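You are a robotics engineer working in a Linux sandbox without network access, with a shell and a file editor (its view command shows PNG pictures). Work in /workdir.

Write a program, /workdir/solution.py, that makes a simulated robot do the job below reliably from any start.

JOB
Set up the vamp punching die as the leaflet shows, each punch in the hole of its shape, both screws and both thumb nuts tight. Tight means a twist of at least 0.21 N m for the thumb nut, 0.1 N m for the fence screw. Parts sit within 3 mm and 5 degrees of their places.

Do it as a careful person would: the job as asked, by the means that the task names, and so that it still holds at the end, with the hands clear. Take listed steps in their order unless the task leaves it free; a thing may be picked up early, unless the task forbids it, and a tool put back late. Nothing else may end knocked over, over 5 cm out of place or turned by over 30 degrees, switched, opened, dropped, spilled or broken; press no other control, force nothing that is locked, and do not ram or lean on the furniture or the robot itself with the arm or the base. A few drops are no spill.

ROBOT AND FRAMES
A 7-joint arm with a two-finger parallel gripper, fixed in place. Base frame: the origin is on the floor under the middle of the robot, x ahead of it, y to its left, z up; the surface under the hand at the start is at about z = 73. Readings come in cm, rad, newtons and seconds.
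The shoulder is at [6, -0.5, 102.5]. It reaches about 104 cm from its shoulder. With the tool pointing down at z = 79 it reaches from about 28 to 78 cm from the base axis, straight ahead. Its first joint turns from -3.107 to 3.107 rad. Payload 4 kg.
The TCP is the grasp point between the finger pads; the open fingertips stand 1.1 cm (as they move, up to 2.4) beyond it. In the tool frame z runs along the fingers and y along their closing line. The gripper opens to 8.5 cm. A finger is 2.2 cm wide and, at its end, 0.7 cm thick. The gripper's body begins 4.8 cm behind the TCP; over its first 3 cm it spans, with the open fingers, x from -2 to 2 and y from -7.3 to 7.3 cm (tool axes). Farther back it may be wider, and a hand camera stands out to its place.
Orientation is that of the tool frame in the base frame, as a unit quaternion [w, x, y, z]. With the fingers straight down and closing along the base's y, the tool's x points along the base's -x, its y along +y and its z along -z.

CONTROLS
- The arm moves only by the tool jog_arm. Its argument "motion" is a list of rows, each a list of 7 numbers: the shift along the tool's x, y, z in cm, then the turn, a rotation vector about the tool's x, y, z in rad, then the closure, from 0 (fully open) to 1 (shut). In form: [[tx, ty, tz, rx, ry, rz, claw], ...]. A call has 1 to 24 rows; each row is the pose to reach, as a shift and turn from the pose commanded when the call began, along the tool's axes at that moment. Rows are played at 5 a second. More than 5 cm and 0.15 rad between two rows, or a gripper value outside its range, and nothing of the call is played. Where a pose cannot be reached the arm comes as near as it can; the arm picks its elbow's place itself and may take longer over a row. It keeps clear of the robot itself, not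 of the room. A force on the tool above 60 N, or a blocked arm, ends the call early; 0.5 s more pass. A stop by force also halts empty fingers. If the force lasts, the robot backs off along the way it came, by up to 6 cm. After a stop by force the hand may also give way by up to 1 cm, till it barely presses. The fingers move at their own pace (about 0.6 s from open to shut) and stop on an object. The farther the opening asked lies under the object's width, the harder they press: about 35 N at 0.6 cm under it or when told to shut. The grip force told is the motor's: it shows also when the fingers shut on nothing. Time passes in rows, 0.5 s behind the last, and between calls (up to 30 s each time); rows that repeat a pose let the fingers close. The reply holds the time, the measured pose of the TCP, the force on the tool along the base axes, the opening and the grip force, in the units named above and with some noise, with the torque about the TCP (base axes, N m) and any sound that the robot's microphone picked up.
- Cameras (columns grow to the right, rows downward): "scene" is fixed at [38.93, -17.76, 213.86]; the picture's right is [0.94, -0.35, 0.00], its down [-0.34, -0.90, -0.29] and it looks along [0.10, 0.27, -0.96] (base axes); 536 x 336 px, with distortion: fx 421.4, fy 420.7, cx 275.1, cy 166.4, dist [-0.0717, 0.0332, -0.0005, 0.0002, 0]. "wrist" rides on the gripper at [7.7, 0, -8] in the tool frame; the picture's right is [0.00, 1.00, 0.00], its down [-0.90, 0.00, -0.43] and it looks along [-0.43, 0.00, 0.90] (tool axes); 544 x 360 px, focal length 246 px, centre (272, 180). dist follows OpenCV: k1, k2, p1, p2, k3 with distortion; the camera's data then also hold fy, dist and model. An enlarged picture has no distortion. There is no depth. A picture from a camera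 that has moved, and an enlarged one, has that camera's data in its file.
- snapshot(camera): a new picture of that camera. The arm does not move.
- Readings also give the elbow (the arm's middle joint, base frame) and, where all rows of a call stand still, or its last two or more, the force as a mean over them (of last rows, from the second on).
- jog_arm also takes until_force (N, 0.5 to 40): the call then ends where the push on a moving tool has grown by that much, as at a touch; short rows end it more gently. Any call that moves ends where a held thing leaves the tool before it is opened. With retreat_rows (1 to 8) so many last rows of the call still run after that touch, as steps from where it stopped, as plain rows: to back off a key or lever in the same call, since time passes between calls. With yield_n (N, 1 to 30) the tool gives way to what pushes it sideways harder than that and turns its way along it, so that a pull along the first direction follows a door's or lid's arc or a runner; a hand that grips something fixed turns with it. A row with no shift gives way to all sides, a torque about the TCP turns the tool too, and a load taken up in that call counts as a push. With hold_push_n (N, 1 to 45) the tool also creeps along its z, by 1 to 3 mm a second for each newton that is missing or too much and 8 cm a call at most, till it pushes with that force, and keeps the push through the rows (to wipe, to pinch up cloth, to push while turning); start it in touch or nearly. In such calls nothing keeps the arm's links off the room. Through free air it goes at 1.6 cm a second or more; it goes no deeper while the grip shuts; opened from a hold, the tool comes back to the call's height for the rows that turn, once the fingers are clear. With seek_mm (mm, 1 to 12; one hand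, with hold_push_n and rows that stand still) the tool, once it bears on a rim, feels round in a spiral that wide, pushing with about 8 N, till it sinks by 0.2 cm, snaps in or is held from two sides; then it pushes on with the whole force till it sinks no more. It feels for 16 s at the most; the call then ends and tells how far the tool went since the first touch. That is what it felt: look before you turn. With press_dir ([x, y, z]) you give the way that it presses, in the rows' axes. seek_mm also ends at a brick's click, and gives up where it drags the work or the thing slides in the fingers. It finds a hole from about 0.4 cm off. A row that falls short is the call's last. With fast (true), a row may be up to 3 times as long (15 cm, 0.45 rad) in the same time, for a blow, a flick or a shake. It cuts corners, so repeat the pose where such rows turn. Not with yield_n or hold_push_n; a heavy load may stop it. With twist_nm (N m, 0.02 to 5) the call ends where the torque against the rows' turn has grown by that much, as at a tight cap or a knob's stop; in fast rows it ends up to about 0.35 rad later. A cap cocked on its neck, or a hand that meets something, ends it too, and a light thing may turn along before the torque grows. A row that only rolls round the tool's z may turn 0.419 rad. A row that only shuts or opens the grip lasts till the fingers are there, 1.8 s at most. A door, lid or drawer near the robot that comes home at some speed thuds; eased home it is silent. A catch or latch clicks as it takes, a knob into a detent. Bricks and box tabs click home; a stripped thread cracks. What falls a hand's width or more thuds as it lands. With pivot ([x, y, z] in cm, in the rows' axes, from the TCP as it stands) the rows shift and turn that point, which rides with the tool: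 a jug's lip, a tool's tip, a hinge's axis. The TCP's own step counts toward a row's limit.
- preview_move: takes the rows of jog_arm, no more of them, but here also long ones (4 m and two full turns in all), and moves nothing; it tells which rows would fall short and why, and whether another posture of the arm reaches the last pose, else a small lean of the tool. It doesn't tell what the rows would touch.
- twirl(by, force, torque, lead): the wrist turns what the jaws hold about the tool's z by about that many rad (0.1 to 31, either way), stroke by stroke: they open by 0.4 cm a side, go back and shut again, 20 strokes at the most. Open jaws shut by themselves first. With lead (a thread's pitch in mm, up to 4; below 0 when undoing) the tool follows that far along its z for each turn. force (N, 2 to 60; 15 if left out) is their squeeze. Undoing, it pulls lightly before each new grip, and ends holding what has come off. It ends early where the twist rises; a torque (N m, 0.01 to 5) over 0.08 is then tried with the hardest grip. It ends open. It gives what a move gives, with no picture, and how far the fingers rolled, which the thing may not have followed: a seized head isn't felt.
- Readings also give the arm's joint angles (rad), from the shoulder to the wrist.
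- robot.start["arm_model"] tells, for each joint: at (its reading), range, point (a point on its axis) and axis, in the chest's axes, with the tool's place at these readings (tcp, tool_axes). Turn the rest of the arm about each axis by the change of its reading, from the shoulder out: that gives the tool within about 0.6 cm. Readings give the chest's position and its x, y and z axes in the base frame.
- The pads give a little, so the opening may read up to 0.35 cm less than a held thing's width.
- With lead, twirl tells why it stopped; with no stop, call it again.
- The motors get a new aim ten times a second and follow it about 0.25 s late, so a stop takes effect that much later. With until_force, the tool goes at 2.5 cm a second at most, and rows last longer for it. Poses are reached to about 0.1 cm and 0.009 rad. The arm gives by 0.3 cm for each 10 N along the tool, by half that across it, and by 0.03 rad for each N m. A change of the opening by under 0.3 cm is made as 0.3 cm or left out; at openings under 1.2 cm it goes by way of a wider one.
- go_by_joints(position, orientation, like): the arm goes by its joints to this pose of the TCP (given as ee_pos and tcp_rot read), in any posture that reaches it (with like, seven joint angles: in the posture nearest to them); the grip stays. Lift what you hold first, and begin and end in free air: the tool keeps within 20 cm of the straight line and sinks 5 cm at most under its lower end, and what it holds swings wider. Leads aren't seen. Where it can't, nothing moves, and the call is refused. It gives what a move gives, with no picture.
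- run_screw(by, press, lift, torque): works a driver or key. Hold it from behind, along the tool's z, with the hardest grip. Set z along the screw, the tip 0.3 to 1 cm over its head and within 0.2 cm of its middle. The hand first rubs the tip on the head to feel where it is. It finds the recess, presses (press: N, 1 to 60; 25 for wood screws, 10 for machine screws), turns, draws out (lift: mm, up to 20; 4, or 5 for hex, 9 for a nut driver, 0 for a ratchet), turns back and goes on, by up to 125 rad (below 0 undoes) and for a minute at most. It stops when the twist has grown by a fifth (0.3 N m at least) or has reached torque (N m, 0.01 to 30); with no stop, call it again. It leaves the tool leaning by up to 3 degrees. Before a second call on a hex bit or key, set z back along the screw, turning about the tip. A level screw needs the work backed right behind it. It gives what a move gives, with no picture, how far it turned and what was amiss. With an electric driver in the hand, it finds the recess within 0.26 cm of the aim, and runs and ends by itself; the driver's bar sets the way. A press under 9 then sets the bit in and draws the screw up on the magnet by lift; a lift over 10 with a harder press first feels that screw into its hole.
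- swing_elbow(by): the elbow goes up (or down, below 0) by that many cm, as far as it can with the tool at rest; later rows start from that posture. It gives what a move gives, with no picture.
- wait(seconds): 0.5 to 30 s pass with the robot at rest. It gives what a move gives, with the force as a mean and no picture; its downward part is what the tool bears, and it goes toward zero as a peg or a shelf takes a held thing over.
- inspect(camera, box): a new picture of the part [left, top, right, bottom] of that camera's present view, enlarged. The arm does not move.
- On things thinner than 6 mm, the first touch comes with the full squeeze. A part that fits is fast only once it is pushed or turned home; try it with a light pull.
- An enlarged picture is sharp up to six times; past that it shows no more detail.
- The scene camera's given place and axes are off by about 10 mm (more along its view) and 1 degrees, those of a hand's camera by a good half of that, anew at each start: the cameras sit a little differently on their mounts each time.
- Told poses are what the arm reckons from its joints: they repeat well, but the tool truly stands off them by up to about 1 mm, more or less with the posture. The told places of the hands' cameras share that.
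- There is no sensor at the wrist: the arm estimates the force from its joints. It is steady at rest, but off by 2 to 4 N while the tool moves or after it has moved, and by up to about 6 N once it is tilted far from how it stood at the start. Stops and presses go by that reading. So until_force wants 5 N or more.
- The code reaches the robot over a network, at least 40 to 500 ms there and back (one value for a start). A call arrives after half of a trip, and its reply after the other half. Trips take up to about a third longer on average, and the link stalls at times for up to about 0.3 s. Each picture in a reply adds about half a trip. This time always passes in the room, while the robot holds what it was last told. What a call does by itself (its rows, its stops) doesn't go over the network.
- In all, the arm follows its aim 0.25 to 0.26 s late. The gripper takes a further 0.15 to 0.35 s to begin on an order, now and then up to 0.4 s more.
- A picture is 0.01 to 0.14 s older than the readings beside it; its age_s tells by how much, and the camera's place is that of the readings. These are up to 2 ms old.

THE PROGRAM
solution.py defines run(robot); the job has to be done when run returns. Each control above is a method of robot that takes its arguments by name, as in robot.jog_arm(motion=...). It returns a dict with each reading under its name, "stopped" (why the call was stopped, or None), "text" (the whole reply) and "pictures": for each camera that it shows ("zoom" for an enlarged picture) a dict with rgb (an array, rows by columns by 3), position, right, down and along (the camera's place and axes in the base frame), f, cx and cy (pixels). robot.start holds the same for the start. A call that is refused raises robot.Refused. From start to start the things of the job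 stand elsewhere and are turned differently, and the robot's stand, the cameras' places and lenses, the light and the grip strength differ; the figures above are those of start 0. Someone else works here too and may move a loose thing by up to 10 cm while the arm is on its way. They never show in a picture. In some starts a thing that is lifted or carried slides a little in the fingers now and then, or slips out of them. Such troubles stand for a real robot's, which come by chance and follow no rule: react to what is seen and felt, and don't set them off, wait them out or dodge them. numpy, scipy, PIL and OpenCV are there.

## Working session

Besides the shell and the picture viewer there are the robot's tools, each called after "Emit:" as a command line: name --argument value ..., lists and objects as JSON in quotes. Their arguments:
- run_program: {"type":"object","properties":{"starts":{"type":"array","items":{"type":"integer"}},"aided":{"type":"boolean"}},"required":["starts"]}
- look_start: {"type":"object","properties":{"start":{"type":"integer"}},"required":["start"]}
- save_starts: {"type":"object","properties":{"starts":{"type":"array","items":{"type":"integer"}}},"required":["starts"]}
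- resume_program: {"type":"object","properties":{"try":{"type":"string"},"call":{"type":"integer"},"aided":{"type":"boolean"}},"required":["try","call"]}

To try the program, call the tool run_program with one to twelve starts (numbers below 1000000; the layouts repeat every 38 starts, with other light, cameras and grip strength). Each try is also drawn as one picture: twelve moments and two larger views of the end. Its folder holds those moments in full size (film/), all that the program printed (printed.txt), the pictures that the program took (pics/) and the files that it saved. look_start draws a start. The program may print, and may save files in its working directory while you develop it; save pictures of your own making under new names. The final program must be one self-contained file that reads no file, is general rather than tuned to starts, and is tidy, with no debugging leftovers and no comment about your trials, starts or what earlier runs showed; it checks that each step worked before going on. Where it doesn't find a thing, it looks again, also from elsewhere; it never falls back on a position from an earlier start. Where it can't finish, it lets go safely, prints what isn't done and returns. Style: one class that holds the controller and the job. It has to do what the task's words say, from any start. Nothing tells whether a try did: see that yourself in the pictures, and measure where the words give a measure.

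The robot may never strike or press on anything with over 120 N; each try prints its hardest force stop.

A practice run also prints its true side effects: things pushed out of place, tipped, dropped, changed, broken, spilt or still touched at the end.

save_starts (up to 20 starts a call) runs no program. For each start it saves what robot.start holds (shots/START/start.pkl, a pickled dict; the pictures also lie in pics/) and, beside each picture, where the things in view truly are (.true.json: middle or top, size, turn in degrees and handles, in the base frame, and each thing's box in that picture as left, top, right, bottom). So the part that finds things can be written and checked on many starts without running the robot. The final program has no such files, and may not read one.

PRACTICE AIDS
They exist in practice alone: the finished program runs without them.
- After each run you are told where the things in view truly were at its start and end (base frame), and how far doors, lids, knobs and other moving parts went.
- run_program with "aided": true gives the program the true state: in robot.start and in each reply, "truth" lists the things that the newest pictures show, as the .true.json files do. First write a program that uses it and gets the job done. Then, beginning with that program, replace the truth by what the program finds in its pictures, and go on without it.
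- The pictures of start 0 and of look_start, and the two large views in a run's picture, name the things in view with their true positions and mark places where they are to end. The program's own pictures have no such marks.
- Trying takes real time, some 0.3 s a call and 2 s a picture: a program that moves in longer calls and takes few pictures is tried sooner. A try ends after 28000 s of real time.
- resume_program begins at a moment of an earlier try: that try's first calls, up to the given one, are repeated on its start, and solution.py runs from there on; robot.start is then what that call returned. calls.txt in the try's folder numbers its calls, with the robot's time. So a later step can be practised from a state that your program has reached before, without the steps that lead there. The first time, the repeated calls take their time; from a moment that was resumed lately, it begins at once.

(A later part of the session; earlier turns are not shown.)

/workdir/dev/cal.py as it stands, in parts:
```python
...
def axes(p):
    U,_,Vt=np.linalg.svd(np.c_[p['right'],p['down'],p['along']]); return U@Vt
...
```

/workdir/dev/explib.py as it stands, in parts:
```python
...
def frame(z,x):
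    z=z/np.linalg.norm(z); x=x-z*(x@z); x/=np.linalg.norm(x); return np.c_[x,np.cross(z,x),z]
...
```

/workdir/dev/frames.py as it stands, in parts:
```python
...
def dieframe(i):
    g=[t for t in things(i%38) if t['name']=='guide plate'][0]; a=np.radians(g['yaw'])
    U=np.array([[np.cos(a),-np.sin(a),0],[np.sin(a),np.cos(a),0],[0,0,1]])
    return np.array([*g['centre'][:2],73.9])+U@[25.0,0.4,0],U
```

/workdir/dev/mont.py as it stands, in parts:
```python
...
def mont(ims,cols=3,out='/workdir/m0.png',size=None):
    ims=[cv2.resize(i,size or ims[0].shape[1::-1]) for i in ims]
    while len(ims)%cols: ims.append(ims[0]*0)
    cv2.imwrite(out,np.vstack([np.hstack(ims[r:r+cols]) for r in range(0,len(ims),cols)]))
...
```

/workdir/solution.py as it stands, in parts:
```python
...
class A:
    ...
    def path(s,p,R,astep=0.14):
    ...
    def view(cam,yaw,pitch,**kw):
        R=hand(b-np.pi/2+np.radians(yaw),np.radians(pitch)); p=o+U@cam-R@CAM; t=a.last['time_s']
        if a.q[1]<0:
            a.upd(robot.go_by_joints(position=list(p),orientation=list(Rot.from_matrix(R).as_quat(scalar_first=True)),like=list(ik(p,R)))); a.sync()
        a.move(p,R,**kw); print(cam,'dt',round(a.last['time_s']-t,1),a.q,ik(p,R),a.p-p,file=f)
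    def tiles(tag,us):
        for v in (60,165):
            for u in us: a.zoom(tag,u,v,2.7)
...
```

```bash
cd /workdir && cat dev/motion0.py && cat solution.py | tail -120 && cat dev/mont.py dev/frames.py
```

```text
import numpy as np, cv2, pickle, time
from scipy.spatial.transform import Rotation as Rot
np.set_printoptions(precision=3,suppress=True,linewidth=160)
UP=np.array([0,0,1.]); DOWN=np.diag([-1.,1,-1])
def turn(v): return cv2.Rodrigues(np.asarray(v,float))[0]
def rotvec(R): return Rot.from_matrix(R).as_rotvec()
def Rz(a): return turn([0,0,a])
def Ry(a): return turn([0,a,0])
def wrap(a): return (a+np.pi)%(2*np.pi)-np.pi
def hand(yaw,pitch=0): return Rz(yaw)@DOWN@Ry(pitch)
def lean_of(R):
    z=R[:,2]; ax=np.cross(-UP,z); n=np.linalg.norm(ax)
    lean=ax/max(n,1e-9)*np.arctan2(n,-z[2]); M=turn(-lean)@R@DOWN
    return lean,np.arctan2(M[1,0],M[0,0])
def ik(p,R):
    W=np.array(p)-30.95*R[:,2]-[6,0,102.5]; a,b=42.08,31.44; d=np.linalg.norm(W)
    if d>a+b: return None
    q4=np.arccos((d*d-a*a-b*b)/(2*a*b)); q1=np.arctan2(W[1],W[0])
    q2=np.arccos(W[2]/d)-np.arctan2(b*np.sin(q4),a+b*np.cos(q4))
    M=(Rz(q1)@Ry(q2+q4)).T@R@np.diag([-1,-1,1.])
    return np.array([q1,q2,0,q4,-np.arctan2(M[1,2],M[0,2]),np.arccos(M[2,2]),-np.arctan2(M[2,1],-M[2,0])])
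CAM=np.array([7.73,-0.07,-7.94]); CAX=np.c_[[0,1,0],[-0.9026,0,-0.4305],[-0.4305,0,0.9026]]
class A:
    def __init__(s,robot):
        s.r=robot; s.claw=0; s.upd(robot.start); s.sync(); s.log=[]
    def sync(s): s.cp=s.p.copy(); s.cR=s.R.copy()
    def upd(s,r):
        if 'ee_pos' in r:
            s.last=r; s.p=np.array(r['ee_pos']); s.R=Rot.from_quat(r['tcp_rot'],scalar_first=True).as_matrix(); s.q=np.array(r['joint angles'])
        return r
    def play(s,poses,**kw):
        while poses:
            rows=[]
            for p,R in poses[:24]:
                w=rotvec(s.cR.T@R)
                if rows and np.linalg.norm(w)>2.9: break
                rows.append([*(s.cR.T@(p-s.cp)),*w,s.claw])
            r=s.upd(s.r.jog_arm(motion=rows,**kw))
            if r['stopped'] or 'out of reach' in r['text']: print('STOP',r['text']); s.sync(); return r
            s.cp,s.cR=poses[len(rows)-1]; poses=poses[len(rows):]
        return r
    def path(s,p,R,astep=0.14):
        def co(p,R):
            lean,yaw=lean_of(R); az=np.arctan2(p[1],p[0]-6)
            return np.r_[np.hypot(p[0]-6,p[1]),az,p[2],Rz(-az)@lean,wrap(yaw-az-np.pi)]
        def po(c): return np.array([6+c[0]*np.cos(c[1]),c[0]*np.sin(c[1]),c[2]]),turn(Rz(c[1])@c[3:6])@hand(c[6]+c[1]+np.pi)
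        a,b=co(s.cp,s.cR),co(p,R); j=s.q[6]+s.q[4]*np.cos(s.q[5])
        if abs(a[6])>2 and a[6]*s.q[6]<0: a[6]-=np.sign(a[6])*2*np.pi
        n=1
        while True:
            P=[po(a+(b-a)*i/n) for i in range(n+1)]
            k=max(max(np.linalg.norm(x[0]-y[0])/4.8,np.linalg.norm(rotvec(x[1].T@y[1]))/astep) for x,y in zip(P,P[1:]))
            if k<=1: return P[1:]
            n=max(n+1,int(n*k))
    def move(s,p,R,hold=2,astep=0.14,**kw):
        P=s.path(np.array(p,float),R,astep); return s.play(P+P[-1:]*hold,**kw)
    def grip(s,w):
        s.claw=float(np.clip(1-w/8.5,0,1)); return s.upd(s.r.jog_arm(motion=[[0]*6+[s.claw]]))
    def snap(s,tag,box=None):
        r=s.r.snapshot(camera='wrist') if box is None else s.r.inspect(camera='wrist',box=box)
        pic=dict(list(r['pictures'].values())[0],ee=s.p.copy(),R=s.R.copy(),w=s.last['grip_width'],q=s.q,box=box,tag=tag,truth=r.get('truth'))
        s.log.append(pic); return pic
    def px(s,t):
        c=CAX.T@(s.R.T@(np.array(t)-s.p)-CAM); return 272+245.7*c[0]/c[2],180+245.7*c[1]/c[2]
    def zoom(s,tag,u,v,z):
        w,h=272/z,180/z; u=np.clip(u,w,544-w); v=np.clip(v,h,360-h)
        return s.snap(tag,[float(u-w),float(v-h),float(u+w),float(v+h)])
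    def save(s): pickle.dump(s.log,open('log.pkl','wb'))
import numpy as np, cv2, pickle, time
from scipy.spatial.transform import Rotation as Rot
np.set_printoptions(precision=3,suppress=True,linewidth=160)
UP=np.array([0,0,1.]); DOWN=np.diag([-1.,1,-1])
def turn(v): return cv2.Rodrigues(np.asarray(v,float))[0]
def rotvec(R): return Rot.from_matrix(R).as_rotvec()
def Rz(a): return turn([0,0,a])
def Ry(a): return turn([0,a,0])
def wrap(a): return (a+np.pi)%(2*np.pi)-np.pi
def hand(yaw,pitch=0): return Rz(yaw)@DOWN@Ry(pitch)
def lean_of(R):
    z=R[:,2]; ax=np.cross(-UP,z); n=np.linalg.norm(ax)
    lean=ax/max(n,1e-9)*np.arctan2(n,-z[2]); M=turn(-lean)@R@DOWN
    return lean,np.arctan2(M[1,0],M[0,0])
def ik(p,R):
    W=np.array(p)-30.95*R[:,2]-[6,0,102.5]; a,b=42.08,31.44; d=np.linalg.norm(W)
    if d>a+b: return None
    q4=np.arccos((d*d-a*a-b*b)/(2*a*b)); q1=np.arctan2(W[1],W[0])
    q2=np.arccos(W[2]/d)-np.arctan2(b*np.sin(q4),a+b*np.cos(q4))
    M=(Rz(q1)@Ry(q2+q4)).T@R@np.diag([-1,-1,1.])
    return np.array([q1,q2,0,q4,-np.arctan2(M[1,2],M[0,2]),np.arccos(M[2,2]),-np.arctan2(M[2,1],-M[2,0])])
CAM=np.array([7.73,-0.07,-7.94]); CAX=np.c_[[0,1,0],[-0.9026,0,-0.4305],[-0.4305,0,0.9026]]
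class A:
    def __init__(s,robot):
        s.r=robot; s.claw=0; s.upd(robot.start); s.sync(); s.log=[]
    def sync(s): s.cp=s.p.copy(); s.cR=s.R.copy()
    def upd(s,r):
        if 'ee_pos' in r:
            s.last=r; s.p=np.array(r['ee_pos']); s.R=Rot.from_quat(r['tcp_rot'],scalar_first=True).as_matrix(); s.q=np.array(r['joint angles'])
        return r
    def play(s,poses,**kw):
        while poses:
            rows=[]
            for p,R in poses[:24]:
                w=rotvec(s.cR.T@R)
                if rows and np.linalg.norm(w)>2.9: break
                rows.append([*(s.cR.T@(p-s.cp)),*w,s.claw])
            r=s.upd(s.r.jog_arm(motion=rows,**kw))
            if r['stopped'] or 'out of reach' in r['text']: print('STOP',r['text']); s.sync(); return r
            s.cp,s.cR=poses[len(rows)-1]; poses=poses[len(rows):]
        return r
    def path(s,p,R,astep=0.14):
        def co(p,R):
            lean,yaw=lean_of(R); az=np.arctan2(p[1],p[0]-6)
            return np.r_[np.hypot(p[0]-6,p[1]),az,p[2],Rz(-az)@lean,wrap(yaw-az-np.pi)]
        def po(c): return np.array([6+c[0]*np.cos(c[1]),c[0]*np.sin(c[1]),c[2]]),turn(Rz(c[1])@c[3:6])@hand(c[6]+c[1]+np.pi)
        a,b=co(s.cp,s.cR),co(p,R); j=s.q[6]+s.q[4]*np.cos(s.q[5])
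        if abs(a[6])>2 and a[6]*s.q[6]<0: a[6]-=np.sign(a[6])*2*np.pi
        n=1
        while True:
            P=[po(a+(b-a)*i/n) for i in range(n+1)]
            k=max(max(np.linalg.norm(x[0]-y[0])/4.8,np.linalg.norm(rotvec(x[1].T@y[1]))/astep) for x,y in zip(P,P[1:]))
            if k<=1: return P[1:]
            n=max(n+1,int(n*k))
    def move(s,p,R,hold=2,astep=0.14,**kw):
        P=s.path(np.array(p,float),R,astep); return s.play(P+P[-1:]*hold,**kw)
    def grip(s,w):
        s.claw=float(np.clip(1-w/8.5,0,1)); return s.upd(s.r.jog_arm(motion=[[0]*6+[s.claw]]))
    def snap(s,tag,box=None):
        r=s.r.snapshot(camera='wrist') if box is None else s.r.inspect(camera='wrist',box=box)
        pic=dict(list(r['pictures'].values())[0],ee=s.p.copy(),R=s.R.copy(),w=s.last['grip_width'],q=s.q,box=box,tag=tag,truth=r.get('truth'))
        s.log.append(pic); return pic
    def px(s,t):
        c=CAX.T@(s.R.T@(np.array(t)-s.p)-CAM); return 272+245.7*c[0]/c[2],180+245.7*c[1]/c[2]
    def zoom(s,tag,u,v,z):
        w,h=272/z,180/z; u=np.clip(u,w,544-w); v=np.clip(v,h,360-h)
        return s.snap(tag,[float(u-w),float(v-h),float(u+w),float(v+h)])
    def save(s): pickle.dump(s.log,open('log.pkl','wb'))
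def run(robot):
    a=A(robot); t0=time.time()
    try: collect(robot,a)
    finally:
        a.save(); open('times.txt','w').write('%f %f'%(t0,time.time()))
def collect(robot,a):
    g=[t for t in robot.start['truth'] if t['name']=='guide plate'][0]; b=np.radians(g['yaw']); U=Rz(b)
    o=np.array([*g['centre'][:2],73.9])+U@[25.0,0.4,0]
    f=open('info.txt','w')
    def view(cam,yaw,pitch,**kw):
        R=hand(b-np.pi/2+np.radians(yaw),np.radians(pitch)); p=o+U@cam-R@CAM; t=a.last['time_s']
        if a.q[1]<0:
            a.upd(robot.go_by_joints(position=list(p),orientation=list(Rot.from_matrix(R).as_quat(scalar_first=True)),like=list(ik(p,R)))); a.sync()
        a.move(p,R,**kw); print(cam,'dt',round(a.last['time_s']-t,1),a.q,ik(p,R),a.p-p,file=f)
    def tiles(tag,us):
        for v in (60,165):
            for u in us: a.zoom(tag,u,v,2.7)
    a.claw=1-7/8.5
    view([-18,4,35],0,10,astep=0.43,fast=True)
    a.snap('wide'); a.zoom('finger',272,255,2.2)
    a.grip(1.2); a.zoom('finger',272,245,4.5); tiles('survey',(180,364))
    view([6,4,35],0,10); a.snap('wide'); tiles('survey',(100,272,444))
    view([28,0,33],0,17); a.snap('wide'); tiles('survey',(180,364))
    a.grip(4.2); a.zoom('finger',272,250,3.2)
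    for yaw,pitch,d in ((-80,0,22),(0,0,20),(80,0,22),(30,35,26)):
        R=hand(b-np.pi/2+np.radians(yaw),np.radians(pitch))
        view(np.array([0,0,3])-d*U.T@R@CAX[:,2]+U.T@R@CAX[:,1]*2,yaw,pitch); a.zoom('die',*a.px(o+[0,0,3]),1.6)
    a.zoom('finger',272,250,3.2)
    f.close()
import sys,pickle,cv2,numpy as np
def mont(ims,cols=3,out='/workdir/m0.png',size=None):
    ims=[cv2.resize(i,size or ims[0].shape[1::-1]) for i in ims]
    while len(ims)%cols: ims.append(ims[0]*0)
    cv2.imwrite(out,np.vstack([np.hstack(ims[r:r+cols]) for r in range(0,len(ims),cols)]))
if __name__=='__main__':
    L=pickle.load(open(sys.argv[1],'rb'))
    idx=eval(sys.argv[2]); ims=[]
    for i in idx:
        im=np.ascontiguousarray(L[i]['rgb'][:,:,::-1]); cv2.putText(im,str(i),(5,20),0,0.7,(255,0,255),2); ims.append(im)
    mont(ims,3,sys.argv[3] if len(sys.argv)>3 else '/workdir/m0.png')
import json,glob,numpy as np
def things(i):
    th={}
    for f in glob.glob(f'/workdir/shots/{i}/pics/*.true.json'):
        for t in json.load(open(f))['things']: th[(t['name'],tuple(t['centre']))]=t
    return list(th.values())
def dieframe(i):
    g=[t for t in things(i%38) if t['name']=='guide plate'][0]; a=np.radians(g['yaw'])
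    U=np.array([[np.cos(a),-np.sin(a),0],[np.sin(a),np.cos(a),0],[0,0,1]])
    return np.array([*g['centre'][:2],73.9])+U@[25.0,0.4,0],U
```

```bash
cd /workdir && python3 dev/mont.py runs/016_start2/log.pkl "[0,3,4,5,6,7,8,9,10,11,12,13]" m0.png && python3 dev/mont.py runs/016_start2/log.pkl "[14,15,16,17,18,1,2,19,20,21,22,23]" m1.png; cat runs/016_start2/info.txt
```

```text
[-18, 4, 35] dt 2.7 [ 1.648  0.487  1.038  1.625 -0.478  1.112  0.269] [ 0.963  0.354  0.     1.6    0.036  1.016 -0.193] [-0.033 -0.034  0.012]
[6, 4, 35] dt 3.0 [ 1.026  0.525  0.962  1.539 -0.571  1.192  0.815] [ 0.424  0.405  0.     1.522 -0.071  1.052  0.392] [ 0.017  0.016 -0.008]
[28, 0, 33] dt 3.0 [ 0.421  0.684  0.822  1.349 -0.791  1.223  1.285] [-0.023  0.59   0.     1.332 -0.25   1.026  0.918] [-0.003 -0.041  0.003]
[ 7.549  1.331 23.718] dt 3.4 [ 1.21   0.887  1.208  1.513 -0.843  1.328 -0.531] [ 0.587  0.623  0.     1.483 -0.     1.036 -1.198] [-0.008  0.005  0.012]
[ 0.     6.805 21.913] dt 3.2 [ 1.086  0.759  0.876  1.553 -0.621  1.129  0.716] [ 0.581  0.63   0.     1.537 -0.     0.974  0.204] [0.044 0.039 0.017]
[-7.549  1.331 23.718] dt 3.1 [ 0.894  0.66   0.524  1.491 -0.354  1.084  1.885] [ 0.585  0.627  0.     1.476 -0.     1.038  1.597] [0.035 0.027 0.042]
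[ 3.132 -5.425 28.313] dt 2.8 [ 0.408  0.426  0.414  2.061 -1.122  0.852  2.115] [ 0.1    0.412  0.     2.049 -0.983  0.701  1.991] [-0.027 -0.039  0.014]
```

View /workdir/m0.png

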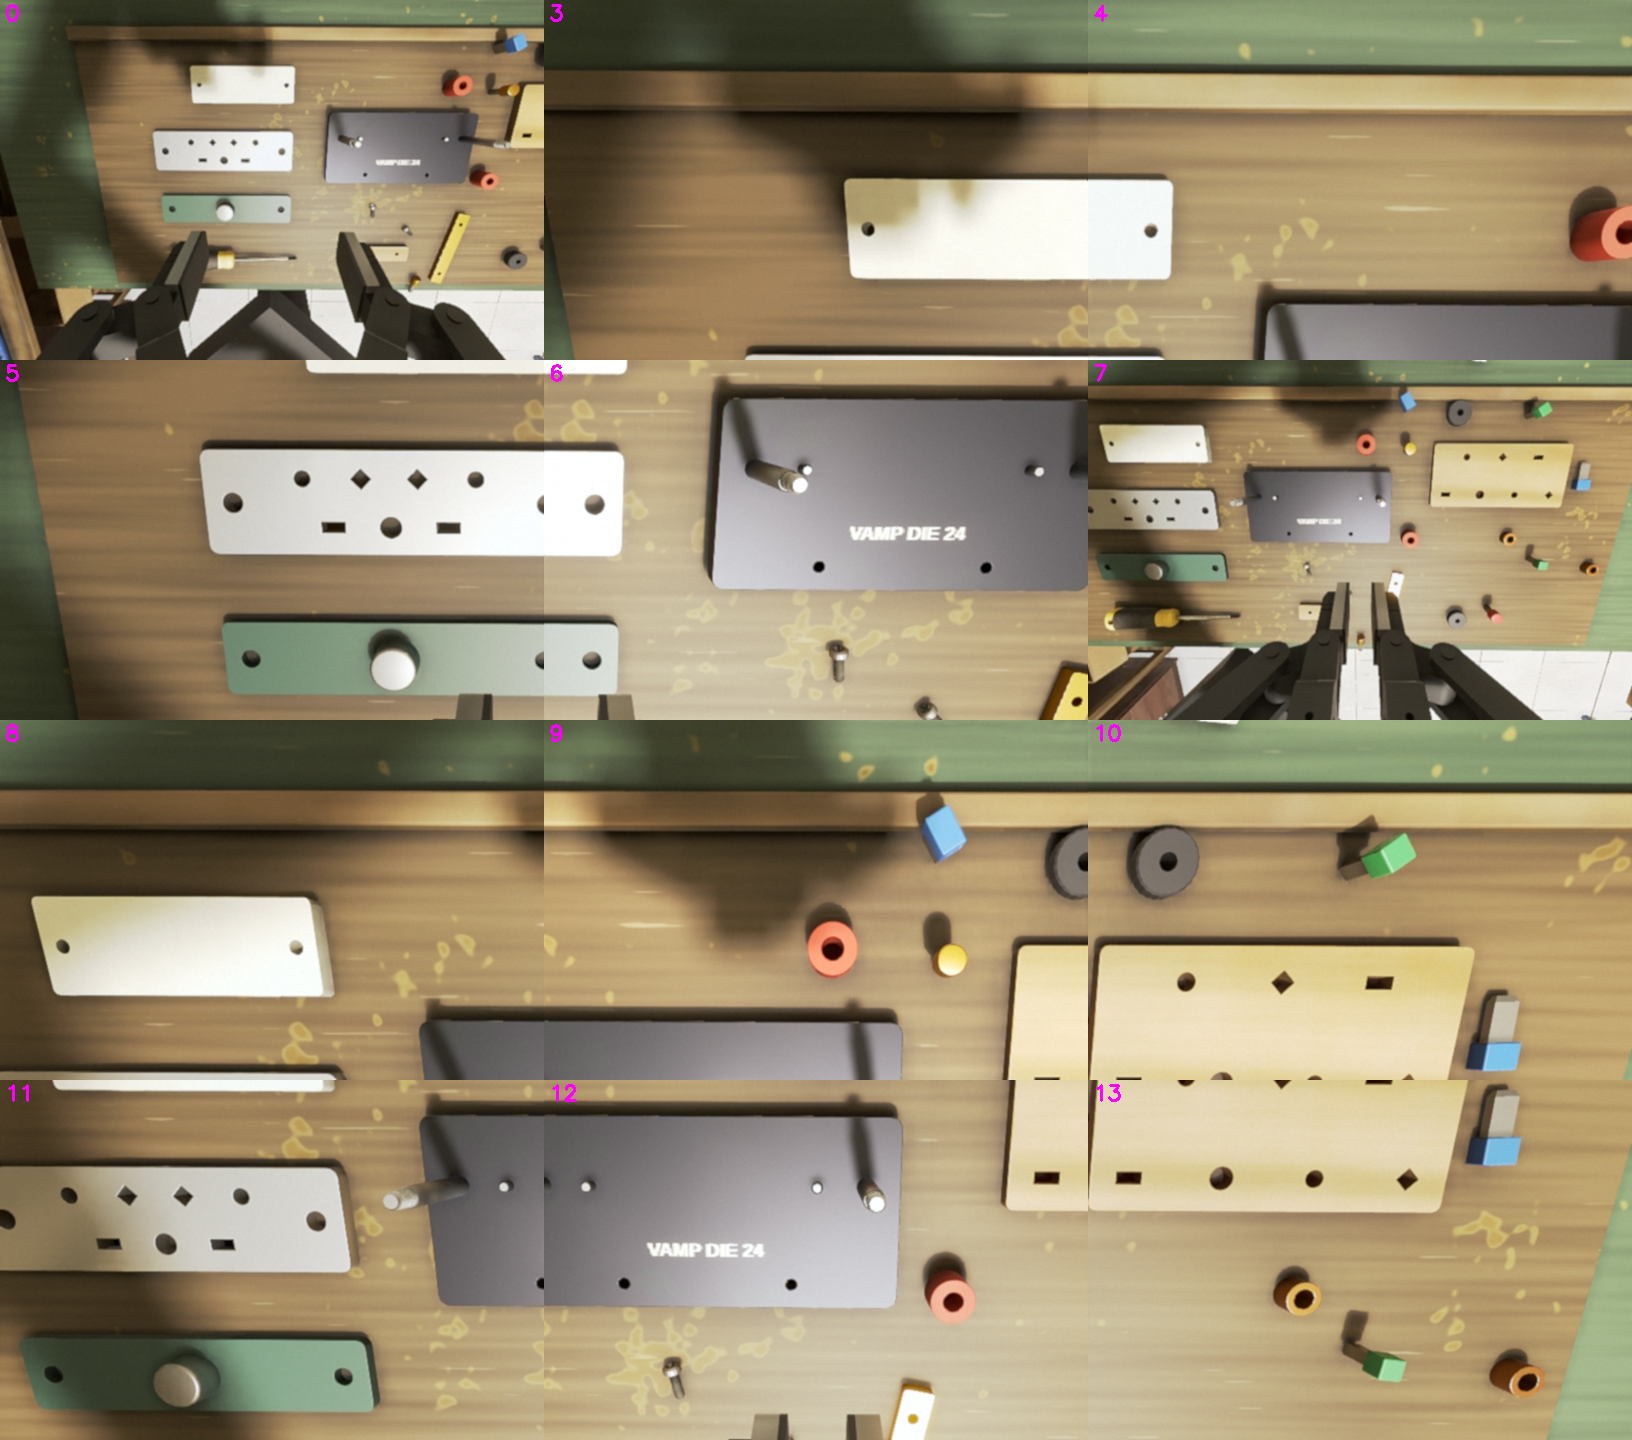

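View /workdir/m1.png

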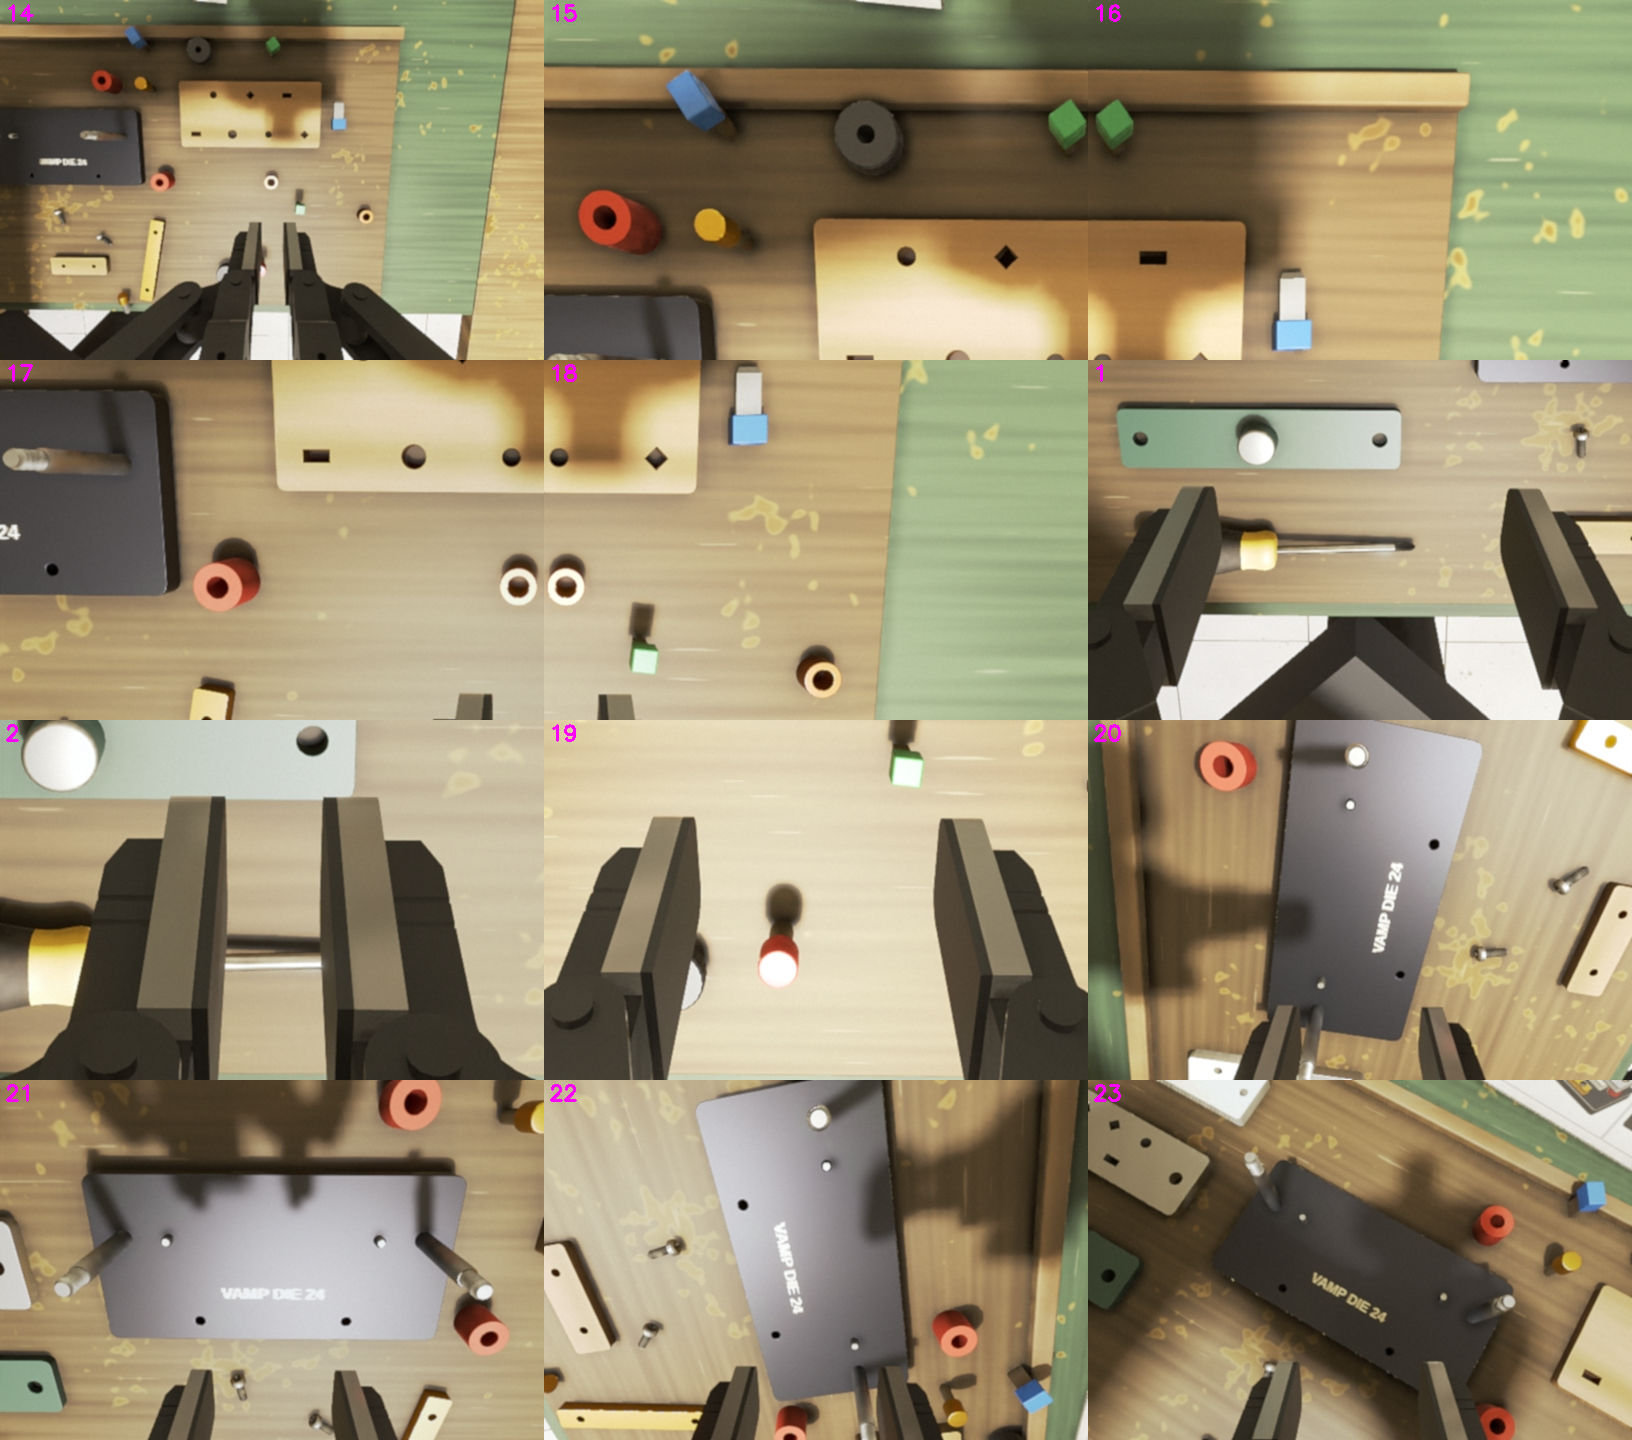

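```bash
mkdir -p /workdir/src && cd /workdir
cat > src/a_geom.py <<'EOF'
"""Sets up the vamp punching die as its leaflet shows.

Lengths are in cm, angles in rad, poses are 4x4 matrices. The die's frame has its origin on the
board under the middle of the base, x along the base, y away from the fence and z up.
"""
from itertools import product
from types import SimpleNamespace as Record

import cv2
import numpy as np
from numpy.linalg import inv, norm
from scipy import ndimage
from scipy.spatial.transform import Rotation

X, Y, Z = np.eye(3)
deg = np.radians


# ---------------------------------------------------------------- poses

def pose(shift=(0, 0, 0), turn=(0, 0, 0)):
    """The pose with this position and rotation vector."""
    result = np.eye(4)
    result[:3, :3] = cv2.Rodrigues(np.array(turn, float))[0]
    result[:3, 3] = shift
    return result


def nudged(place, shift=(0, 0, 0), turn=(0, 0, 0)):
    """The pose turned about its own origin and shifted, both along the outer axes."""
    result = pose(turn=turn) @ place
    result[:3, 3] = place[:3, 3] + shift
    return result


def carry(place, points):
    return np.asarray(points, float) @ place[:3, :3].T + place[:3, 3]


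def turn_of(place):
    return Rotation.from_matrix(place[:3, :3]).as_rotvec()


def unit(vector):
    return vector / np.maximum(norm(vector, axis=-1, keepdims=True), 1e-9)


def turn_onto(a, b):
    """The shortest turn that takes direction a to direction b."""
    axis = np.cross(a, b)
    return unit(axis) * np.arctan2(norm(axis), a @ b)


def wrap(angle):
    return (angle + np.pi) % (2 * np.pi) - np.pi


def circle_of(count):
    return np.arange(count) * 2 * np.pi / count


# ---------------------------------------------------------------- shapes

def disc(diameter, x=0, y=0, corners=24):
    angles = circle_of(corners)
    return np.c_[np.cos(angles), np.sin(angles)] * diameter / 2 + (x, y)


def oblong(length, width, x=0, y=0, rounding=0):
    corners = np.array([(1, 1), (-1, 1), (-1, -1), (1, -1)]) * (length / 2 - rounding, width / 2 - rounding)
    if rounding:
        angles = (np.arange(4)[:, None] + np.linspace(0, 1, 4)).ravel() * np.pi / 2
        corners = np.repeat(corners, 4, axis=0) + rounding * np.c_[np.cos(angles), np.sin(angles)]
    return corners + (x, y)


def diamond(side, x=0, y=0):
    return disc(side * 2 ** 0.5, x, y, corners=4)


def shape(*prisms, spacing=0.2):
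    """A body of convex prisms (outline, bottom, top, holes...): its edge samples and bounding planes.

    A sample holds its point, the edge's direction and the normals of the two faces that meet there.
    """
    samples, hulls, corners = [], [], []

    def add_edge(start, end, face_a, face_b):
        count = max(1, round(norm(end - start) / spacing))
        for share in (np.arange(count) + 0.5) / count:
            samples.append([start + share * (end - start), unit(end - start), face_a, face_b])

    for outline, bottom, top, *holes in prisms:
        ring = np.c_[outline, np.zeros(len(outline))]
        following = np.roll(ring, -1, axis=0)
        sides = unit(np.cross(following - ring, Z))
        for i, side in enumerate(sides):
            add_edge(ring[i] + bottom * Z, ring[i] + top * Z, sides[i - 1], side)
        for height, face in ((bottom, -Z), (top, Z)):
            for start, end, side in zip(ring, following, sides):
                add_edge(start + height * Z, end + height * Z, side, face)
            for hole in holes:
                for start, end in zip(hole, np.roll(hole, -1, axis=0)):
                    add_edge(np.r_[start, height], np.r_[end, height], face, face)
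        hulls.append(np.r_[np.c_[sides, -(sides * ring).sum(1)], [[0, 0, 1, -top], [0, 0, -1, bottom]]])
        corners.append(np.r_[ring + bottom * Z, ring + top * Z])
    points, along, face_a, face_b = np.array(samples).transpose(1, 0, 2)
    bend = (face_a * face_b).sum(1)
    low, high = points.min(0), points.max(0)
    return Record(points=points, along=along, face_a=face_a, face_b=face_b, sharp=(bend < 0.5) | (bend > 0.9999),
                  hulls=hulls, corners=corners, middle=(low + high) / 2, radius=norm(high - low) / 2, top=high[2])


def hidden(points, eye, body):
    """Which points the body hides from the eye, all in the body's frame."""
    result = np.zeros(len(points), bool)
    for planes in body.hulls:
        start = points @ planes[:, :3].T + planes[:, 3] + 0.02
        slope = (eye - points) @ planes[:, :3].T
        crossing = -start / np.where(abs(slope) < 1e-9, 1e-9, slope)
        enter = np.where(slope < 0, crossing, 0).max(1).clip(0)
        result |= enter < np.where(slope >= 0, crossing, 1).min(1)
    return result


def facing_edges(body, eye):
    """The numbers of the body's edge samples that the eye sees, given in the body's frame."""
    sight = eye - body.points
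    a, b = (sight * body.face_a).sum(1) > 0, (sight * body.face_b).sum(1) > 0
    seen = np.flatnonzero((a ^ b) | (body.sharp & a))
    return seen[~hidden(body.points[seen], eye, body)] if len(body.hulls) > 1 else seen
EOF
cat > dev/t_cal.py <<'EOF'
import sys,pickle,time
sys.path.insert(0,'/workdir/dev')
exec(open('/workdir/src/a_geom.py').read())
from frames import dieframe
from mont import mont
np.set_printoptions(precision=3,suppress=True,linewidth=170)
def tip(w): return 1.03+np.sqrt(5.71**2-(3.76-(8.5-w)/2)**2)-4.30
def mkview(pic):
    cam=np.eye(4); cam[:3]=np.c_[pic['right'],pic['down'],pic['along'],pic['position']]
    tool=np.eye(4); tool[:3]=np.c_[pic['R'],pic['ee']]
    return Record(rgb=pic['rgb'],told=cam,f=pic['f'],centre=np.array([pic['cx'],pic['cy']]),tool=tool,width=pic['w'],
        image=cv2.GaussianBlur(np.log(pic['rgb'].astype(np.float32)+30),(0,0),0.8))
def project(view,pts): return pts[...,:2]/pts[...,2:]*view.f+view.centre-0.5
L=pickle.load(open('/workdir/runs/016_start2/log.pkl','rb'))
for i in (0,1,2,20): 
    v=mkview(L[i]); print(L[i]['box'],v.f,v.centre,v.width); print(inv(v.tool)@v.told)
print(L[0].keys())
EOF
python3 dev/t_cal.py
```

```text
None 245.7 [272. 180.] 7.04
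[[ 0.    -0.903 -0.431  7.629]
 [ 1.     0.     0.001 -0.076]
 [-0.    -0.431  0.903 -7.683]
 [ 0.     0.     0.     1.   ]]
[148.36363636363637, 173.1818181818182, 395.6363636363636, 336.8181818181818] 540.6 [272.  15.] 7.04
[[ 0.001 -0.903 -0.431  7.622]
 [ 1.     0.001  0.001 -0.083]
 [-0.    -0.431  0.903 -7.684]
 [ 0.     0.     0.     1.   ]]
[211.55555555555554, 205.0, 332.44444444444446, 285.0] 1105.5 [ 272.  -112.5] 1.2
[[-0.001 -0.903 -0.43   7.622]
 [ 1.    -0.001 -0.    -0.056]
 [-0.    -0.43   0.903 -7.684]
 [ 0.     0.     0.     1.   ]]
[102.35682286909798, 45.193483928265636, 442.356822869098, 270.19348392826566] 393.1 [271.4 215.7] 4.2
[[ 0.002 -0.902 -0.431  7.625]
 [ 1.     0.001  0.002 -0.044]
 [-0.002 -0.431  0.902 -7.65 ]
 [ 0.     0.     0.     1.   ]]
dict_keys(['position', 'right', 'down', 'along', 'f', 'cx', 'cy', 'age_s', 'rgb', 'ee', 'R', 'w', 'q', 'box', 'tag', 'truth'])
```

```bash
cd /workdir && cat > src/b_vision.py <<'EOF'


# ---------------------------------------------------------------- pictures

def project(view, points):
    """The pixels of points that are given in the camera's frame."""
    return points[..., :2] / np.maximum(points[..., 2:], 0.1) * view.f + view.centre


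def sample(image, pixels):
    rows = pixels.reshape(len(pixels), -1, 2).astype(np.float32)
    values = cv2.remap(image, rows, None, cv2.INTER_LINEAR, borderMode=cv2.BORDER_REPLICATE)
    return values.reshape(pixels.shape[:-1] + image.shape[2:])


def tones(view):
    """The picture on a logarithmic scale, where an edge is as strong in the shade as in the light."""
    return cv2.GaussianBlur(np.log(view.rgb + np.float32(30)), (0, 0), 0.8)


def contour(view, body, place, blockers=()):
    """The body's visible edge samples: points (its frame), pixels and normals in the picture.

    The body's place and those of the blockers (body, place) are given in the camera's frame.
    """
    seen = facing_edges(body, inv(place)[:3, 3])
    points = carry(place, body.points[seen])
    pixels = project(view, points)
    along = project(view, points + 0.01 * body.along[seen] @ place[:3, :3].T) - pixels
    keep = (pixels > 4).all(1) & (pixels < np.array(view.rgb.shape[1::-1]) - 5).all(1)
    keep &= norm(along, axis=1) * points[:, 2] / view.f > 0.002
    for blocker, spot in blockers:
        back = inv(spot)
        keep[keep] = ~hidden(carry(back, points[keep]), back[:3, 3], blocker)
    return body.points[seen][keep], pixels[keep], unit(along[keep]) @ [[0, 1], [-1, 0]]


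def nearest_edges(image, pixels, normals, reach):
    """How far along each normal the likeliest edge lies, and how clear it is (0 to 1)."""
    steps = np.arange(-np.ceil(reach) - 2, np.ceil(reach) + 3)
    lines = pixels[:, None] + steps[:, None] * normals[:, None]
    aside = normals[:, None] @ [[0, 1], [-1, 0]]
    left, middle, right = (sample(image, lines + k * aside) for k in (-1, 0, 1))
    band = (left + middle + right) / 3
    across = norm(band[:, 2:] - band[:, :-2], axis=2)
    lengthwise = norm(right - left, axis=2)[:, 1:-1]
    clear = (across - lengthwise).clip(0)
    clear = (clear / (across + 0.12))[:, 1:-1]
    before, here, after = across[:, :-2], across[:, 1:-1], across[:, 2:]
    steps = steps[2:-2]
    clear = clear * ((here >= before) & (here > after))
    best = np.arange(len(pixels)), (clear * np.exp(-(steps / reach) ** 2)).argmax(1)
    fraction = (after - before)[best] / np.maximum(2 * (2 * here - before - after)[best], 1e-6)
    return steps[best[1]] + fraction.clip(-0.5, 0.5), clear[best]


def align(sightings, spread, reaches):
    """Finds the figures that bring bodies onto their edges in pictures.

    A sighting is (view, body, place, blockers), where place(figures) is the body's pose in the camera's frame.
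    The figures are expected within spread of zero; reaches are the search ranges (cm) of the rounds.
    Returns the figures and, for each sighting, how well its visible samples lie on edges and their number.
    """
    spread = np.array(spread, float)
    figures = np.zeros(len(spread))
    images = [tones(view) for view, *_ in sightings]
    for reach in (*reaches, 0):
        matches, support = [], []
        for image, (view, body, place, blockers) in zip(images, sightings):
            spot = place(figures)
            points, pixels, normals = contour(view, body, spot, blockers)
            if len(points) < 4:
                support.append((0, 0))
                continue
            scale = view.f / norm(carry(spot, body.middle))
            span = max(2.0, max(reach, 0.04) * scale)
            offsets, clear = nearest_edges(image, pixels, normals, span)
            support.append(((clear * np.exp(-(offsets / span) ** 2)).mean(), len(points)))
            slopes = [((project(view, carry(place(figures + step), points)) - pixels) * normals).sum(1) / 1e-3
                      for step in np.diag(spread * 1e-3)] if reach else []
            matches.append((np.transpose(slopes), offsets, clear, np.full(len(points), span)))
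        if not reach or not matches:
            break
        slopes, offsets, clear, span = (np.concatenate(column) for column in zip(*matches))
        step = np.zeros(len(spread))
        for _ in range(4):
            weights = clear / span ** 2 / (1 + (3 * (offsets - slopes @ step) / span) ** 2)
            step = np.linalg.solve(slopes.T * weights @ slopes + np.eye(len(spread)),
                                   slopes.T * weights @ offsets - figures / spread)
        figures = figures + step * spread
    return figures, np.array(support, float)
EOF
cat > dev/vlib.py <<'EOF'
import sys,pickle,time,glob
sys.path.insert(0,'/workdir/dev')
from frames import dieframe,things
from mont import mont
import numpy as np
np.set_printoptions(precision=3,suppress=True,linewidth=170)
def draw(view,items,scale=1,crop=None):
    im=cv2.resize(np.ascontiguousarray(view.rgb[:,:,::-1]),None,fx=scale,fy=scale,interpolation=cv2.INTER_CUBIC)
    for body,place,bl,*c in items:
        _,px,n=contour(view,body,place,bl)
        for p in px: cv2.circle(im,tuple(int(x) for x in np.round(((p+0.5)*scale-0.5)*16)),12,c[0] if c else (255,0,255),-1,cv2.LINE_AA,4)
    return im
EOF
cat > dev/t_cal.py <<'EOF'
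for f in ('src/a_geom.py','src/b_vision.py','dev/vlib.py'): exec(open('/workdir/'+f).read())
def tip(w): return 1.03+np.sqrt(5.71**2-(3.76-(8.5-w)/2)**2)-4.30
def mkview(pic):
    cam=np.eye(4); cam[:3]=np.c_[pic['right'],pic['down'],pic['along'],pic['position']]
    tool=np.eye(4); tool[:3]=np.c_[pic['R'],pic['ee']]
    return Record(rgb=pic['rgb'],told=cam,f=pic['f'],centre=np.array([pic['cx'],pic['cy']])-0.5,tool=tool,width=pic['w'],tag=pic['tag'])
def pads(w):
    return shape(*[(oblong(2.2,0.7,0,s*(w/2+0.35)),tip(w)-3.75,tip(w)) for s in (-1,1)])
def fingers(w):
    return shape(*[(oblong(2.6,1.6,0,s*(w/2+0.7)),tip(w)-3.75,tip(w)+0.1) for s in (-1,1)],(oblong(3,15),-8,tip(w)-3.3),spacing=5)
BASE=shape((oblong(20.4,10,rounding=0.5),0,1.6,disc(0.66,-4.5,-3.6),disc(0.66,4.5,-3.6)),*[(disc(1,s*8.4,1.6),1.6,6.4) for s in (-1,1)],*[(disc(0.8,s*8.4,1.6),6.4,8.35) for s in (-1,1)],*[(disc(0.6,s*5.9,1.6),1.6,2.3) for s in (-1,1)])
if __name__=='__main__':
  for st in (2,9,11,13,16,19):
    L=[mkview(p) for p in pickle.load(open(f'/workdir/runs/016_start{st}/log.pkl','rb'))]
    mount=np.mean([inv(v.tool)@v.told for v in L],0)
    o,U=dieframe(st); D=np.eye(4); D[:3,:3]=U; D[:3,3]=o
    t=time.process_time()
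    dies=[v for v in L if v.tag=='die']; fs=[v for v in L if v.tag=='finger']
    sd=[(v,BASE,lambda x,v=v: inv(v.told@pose(x[:3],x[3:6]))@nudged(D,x[6:9],Z*x[9]),[(fingers(v.width),inv(mount))]) for v in dies]
    sf=[(v,pads(v.width),lambda x: inv(mount@pose(x[:3],x[3:6])),[]) for v in fs]
    spread=[.5,.5,.5,.01,.01,.01,1,1,1,.05]
    x,sup=align(sd,spread,(1.2,1.2,.8,.6,.4,.3,.2,.1,.1,.05))
    M=mount@pose(x[:3],x[3:6])
    print(st,'die only',x,sup[:,0],'mount',M[:3,3],turn_of(M),'z',73.9+x[8],round(time.process_time()-t,2))
    x0=x.copy()
    x2,sup=align([(v,b,lambda x,p=p:p(x+x0[:6]),bl) for v,b,p,bl in sf],[.5,.5,.5,1e-5,1e-5,1e-5],(.3,.2,.1,.1,.05))
    print('   fingers',x2[:3],sup[:,0])
    if st==int(sys.argv[1]): mont([draw(v,[(b,p(x),bl)]) for v,b,p,bl in sd+sf[:3]][1:],3)
EOF
python3 dev/t_cal.py 9
```

```text
2 die only [-0.163 -0.681 -0.189  0.001  0.005  0.001  0.178  0.133 -0.51  -0.002] [0.32  0.134 0.279 0.299] mount [ 8.315 -0.225 -7.567] [-0.352 -0.345  1.542] z 73.39045006061676 0.23
   fingers [ 0.055  0.085 -0.474] [0.144 0.339 0.176 0.172]
9 die only [ 0.007 -0.379 -0.358 -0.004 -0.006  0.003  0.022  0.093 -0.098  0.001] [0.436 0.414 0.444 0.427] mount [ 8.239 -0.053 -8.106] [-0.348 -0.357  1.545] z 73.80192374392537 0.23
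   fingers [-0.016  0.128 -0.061] [0.409 0.507 0.449 0.405]
11 die only [ 0.276  0.635  1.019 -0.009  0.005  0.003  0.043  0.1   -0.079 -0.001] [0.477 0.522 0.468 0.462] mount [ 6.795  0.205 -7.25 ] [-0.362 -0.35   1.543] z 73.82110032362408 0.21
   fingers [0.007 0.149 0.013] [0.459 0.549 0.452 0.402]
13 die only [-0.257 -0.141  0.326  0.003  0.002 -0.001  0.124  0.002  0.024 -0.004] [0.499 0.47  0.494 0.5  ] mount [ 7.73  -0.317 -7.581] [-0.347 -0.345  1.541] z 73.92413860595983 0.22
   fingers [-0.016  0.159 -0.066] [0.492 0.492 0.495 0.432]
16 die only [ 0.196 -0.439 -0.213 -0.003  0.003  0.     0.091  0.082 -0.097  0.004] [0.477 0.388 0.447 0.413] mount [ 8.22   0.129 -7.945] [-0.352 -0.35   1.542] z 73.80288226924672 0.22
   fingers [ 0.041  0.175 -0.069] [0.415 0.51  0.447 0.383]
19 die only [ 0.583  0.484  0.938 -0.001 -0.004 -0.001  0.078  0.008 -0.137 -0.006] [0.447 0.454 0.402 0.448] mount [ 6.89   0.521 -7.295] [-0.347 -0.354  1.544] z 73.76313278814634 0.22
   fingers [ 0.054  0.145 -0.135] [0.448 0.526 0.497 0.453]
```

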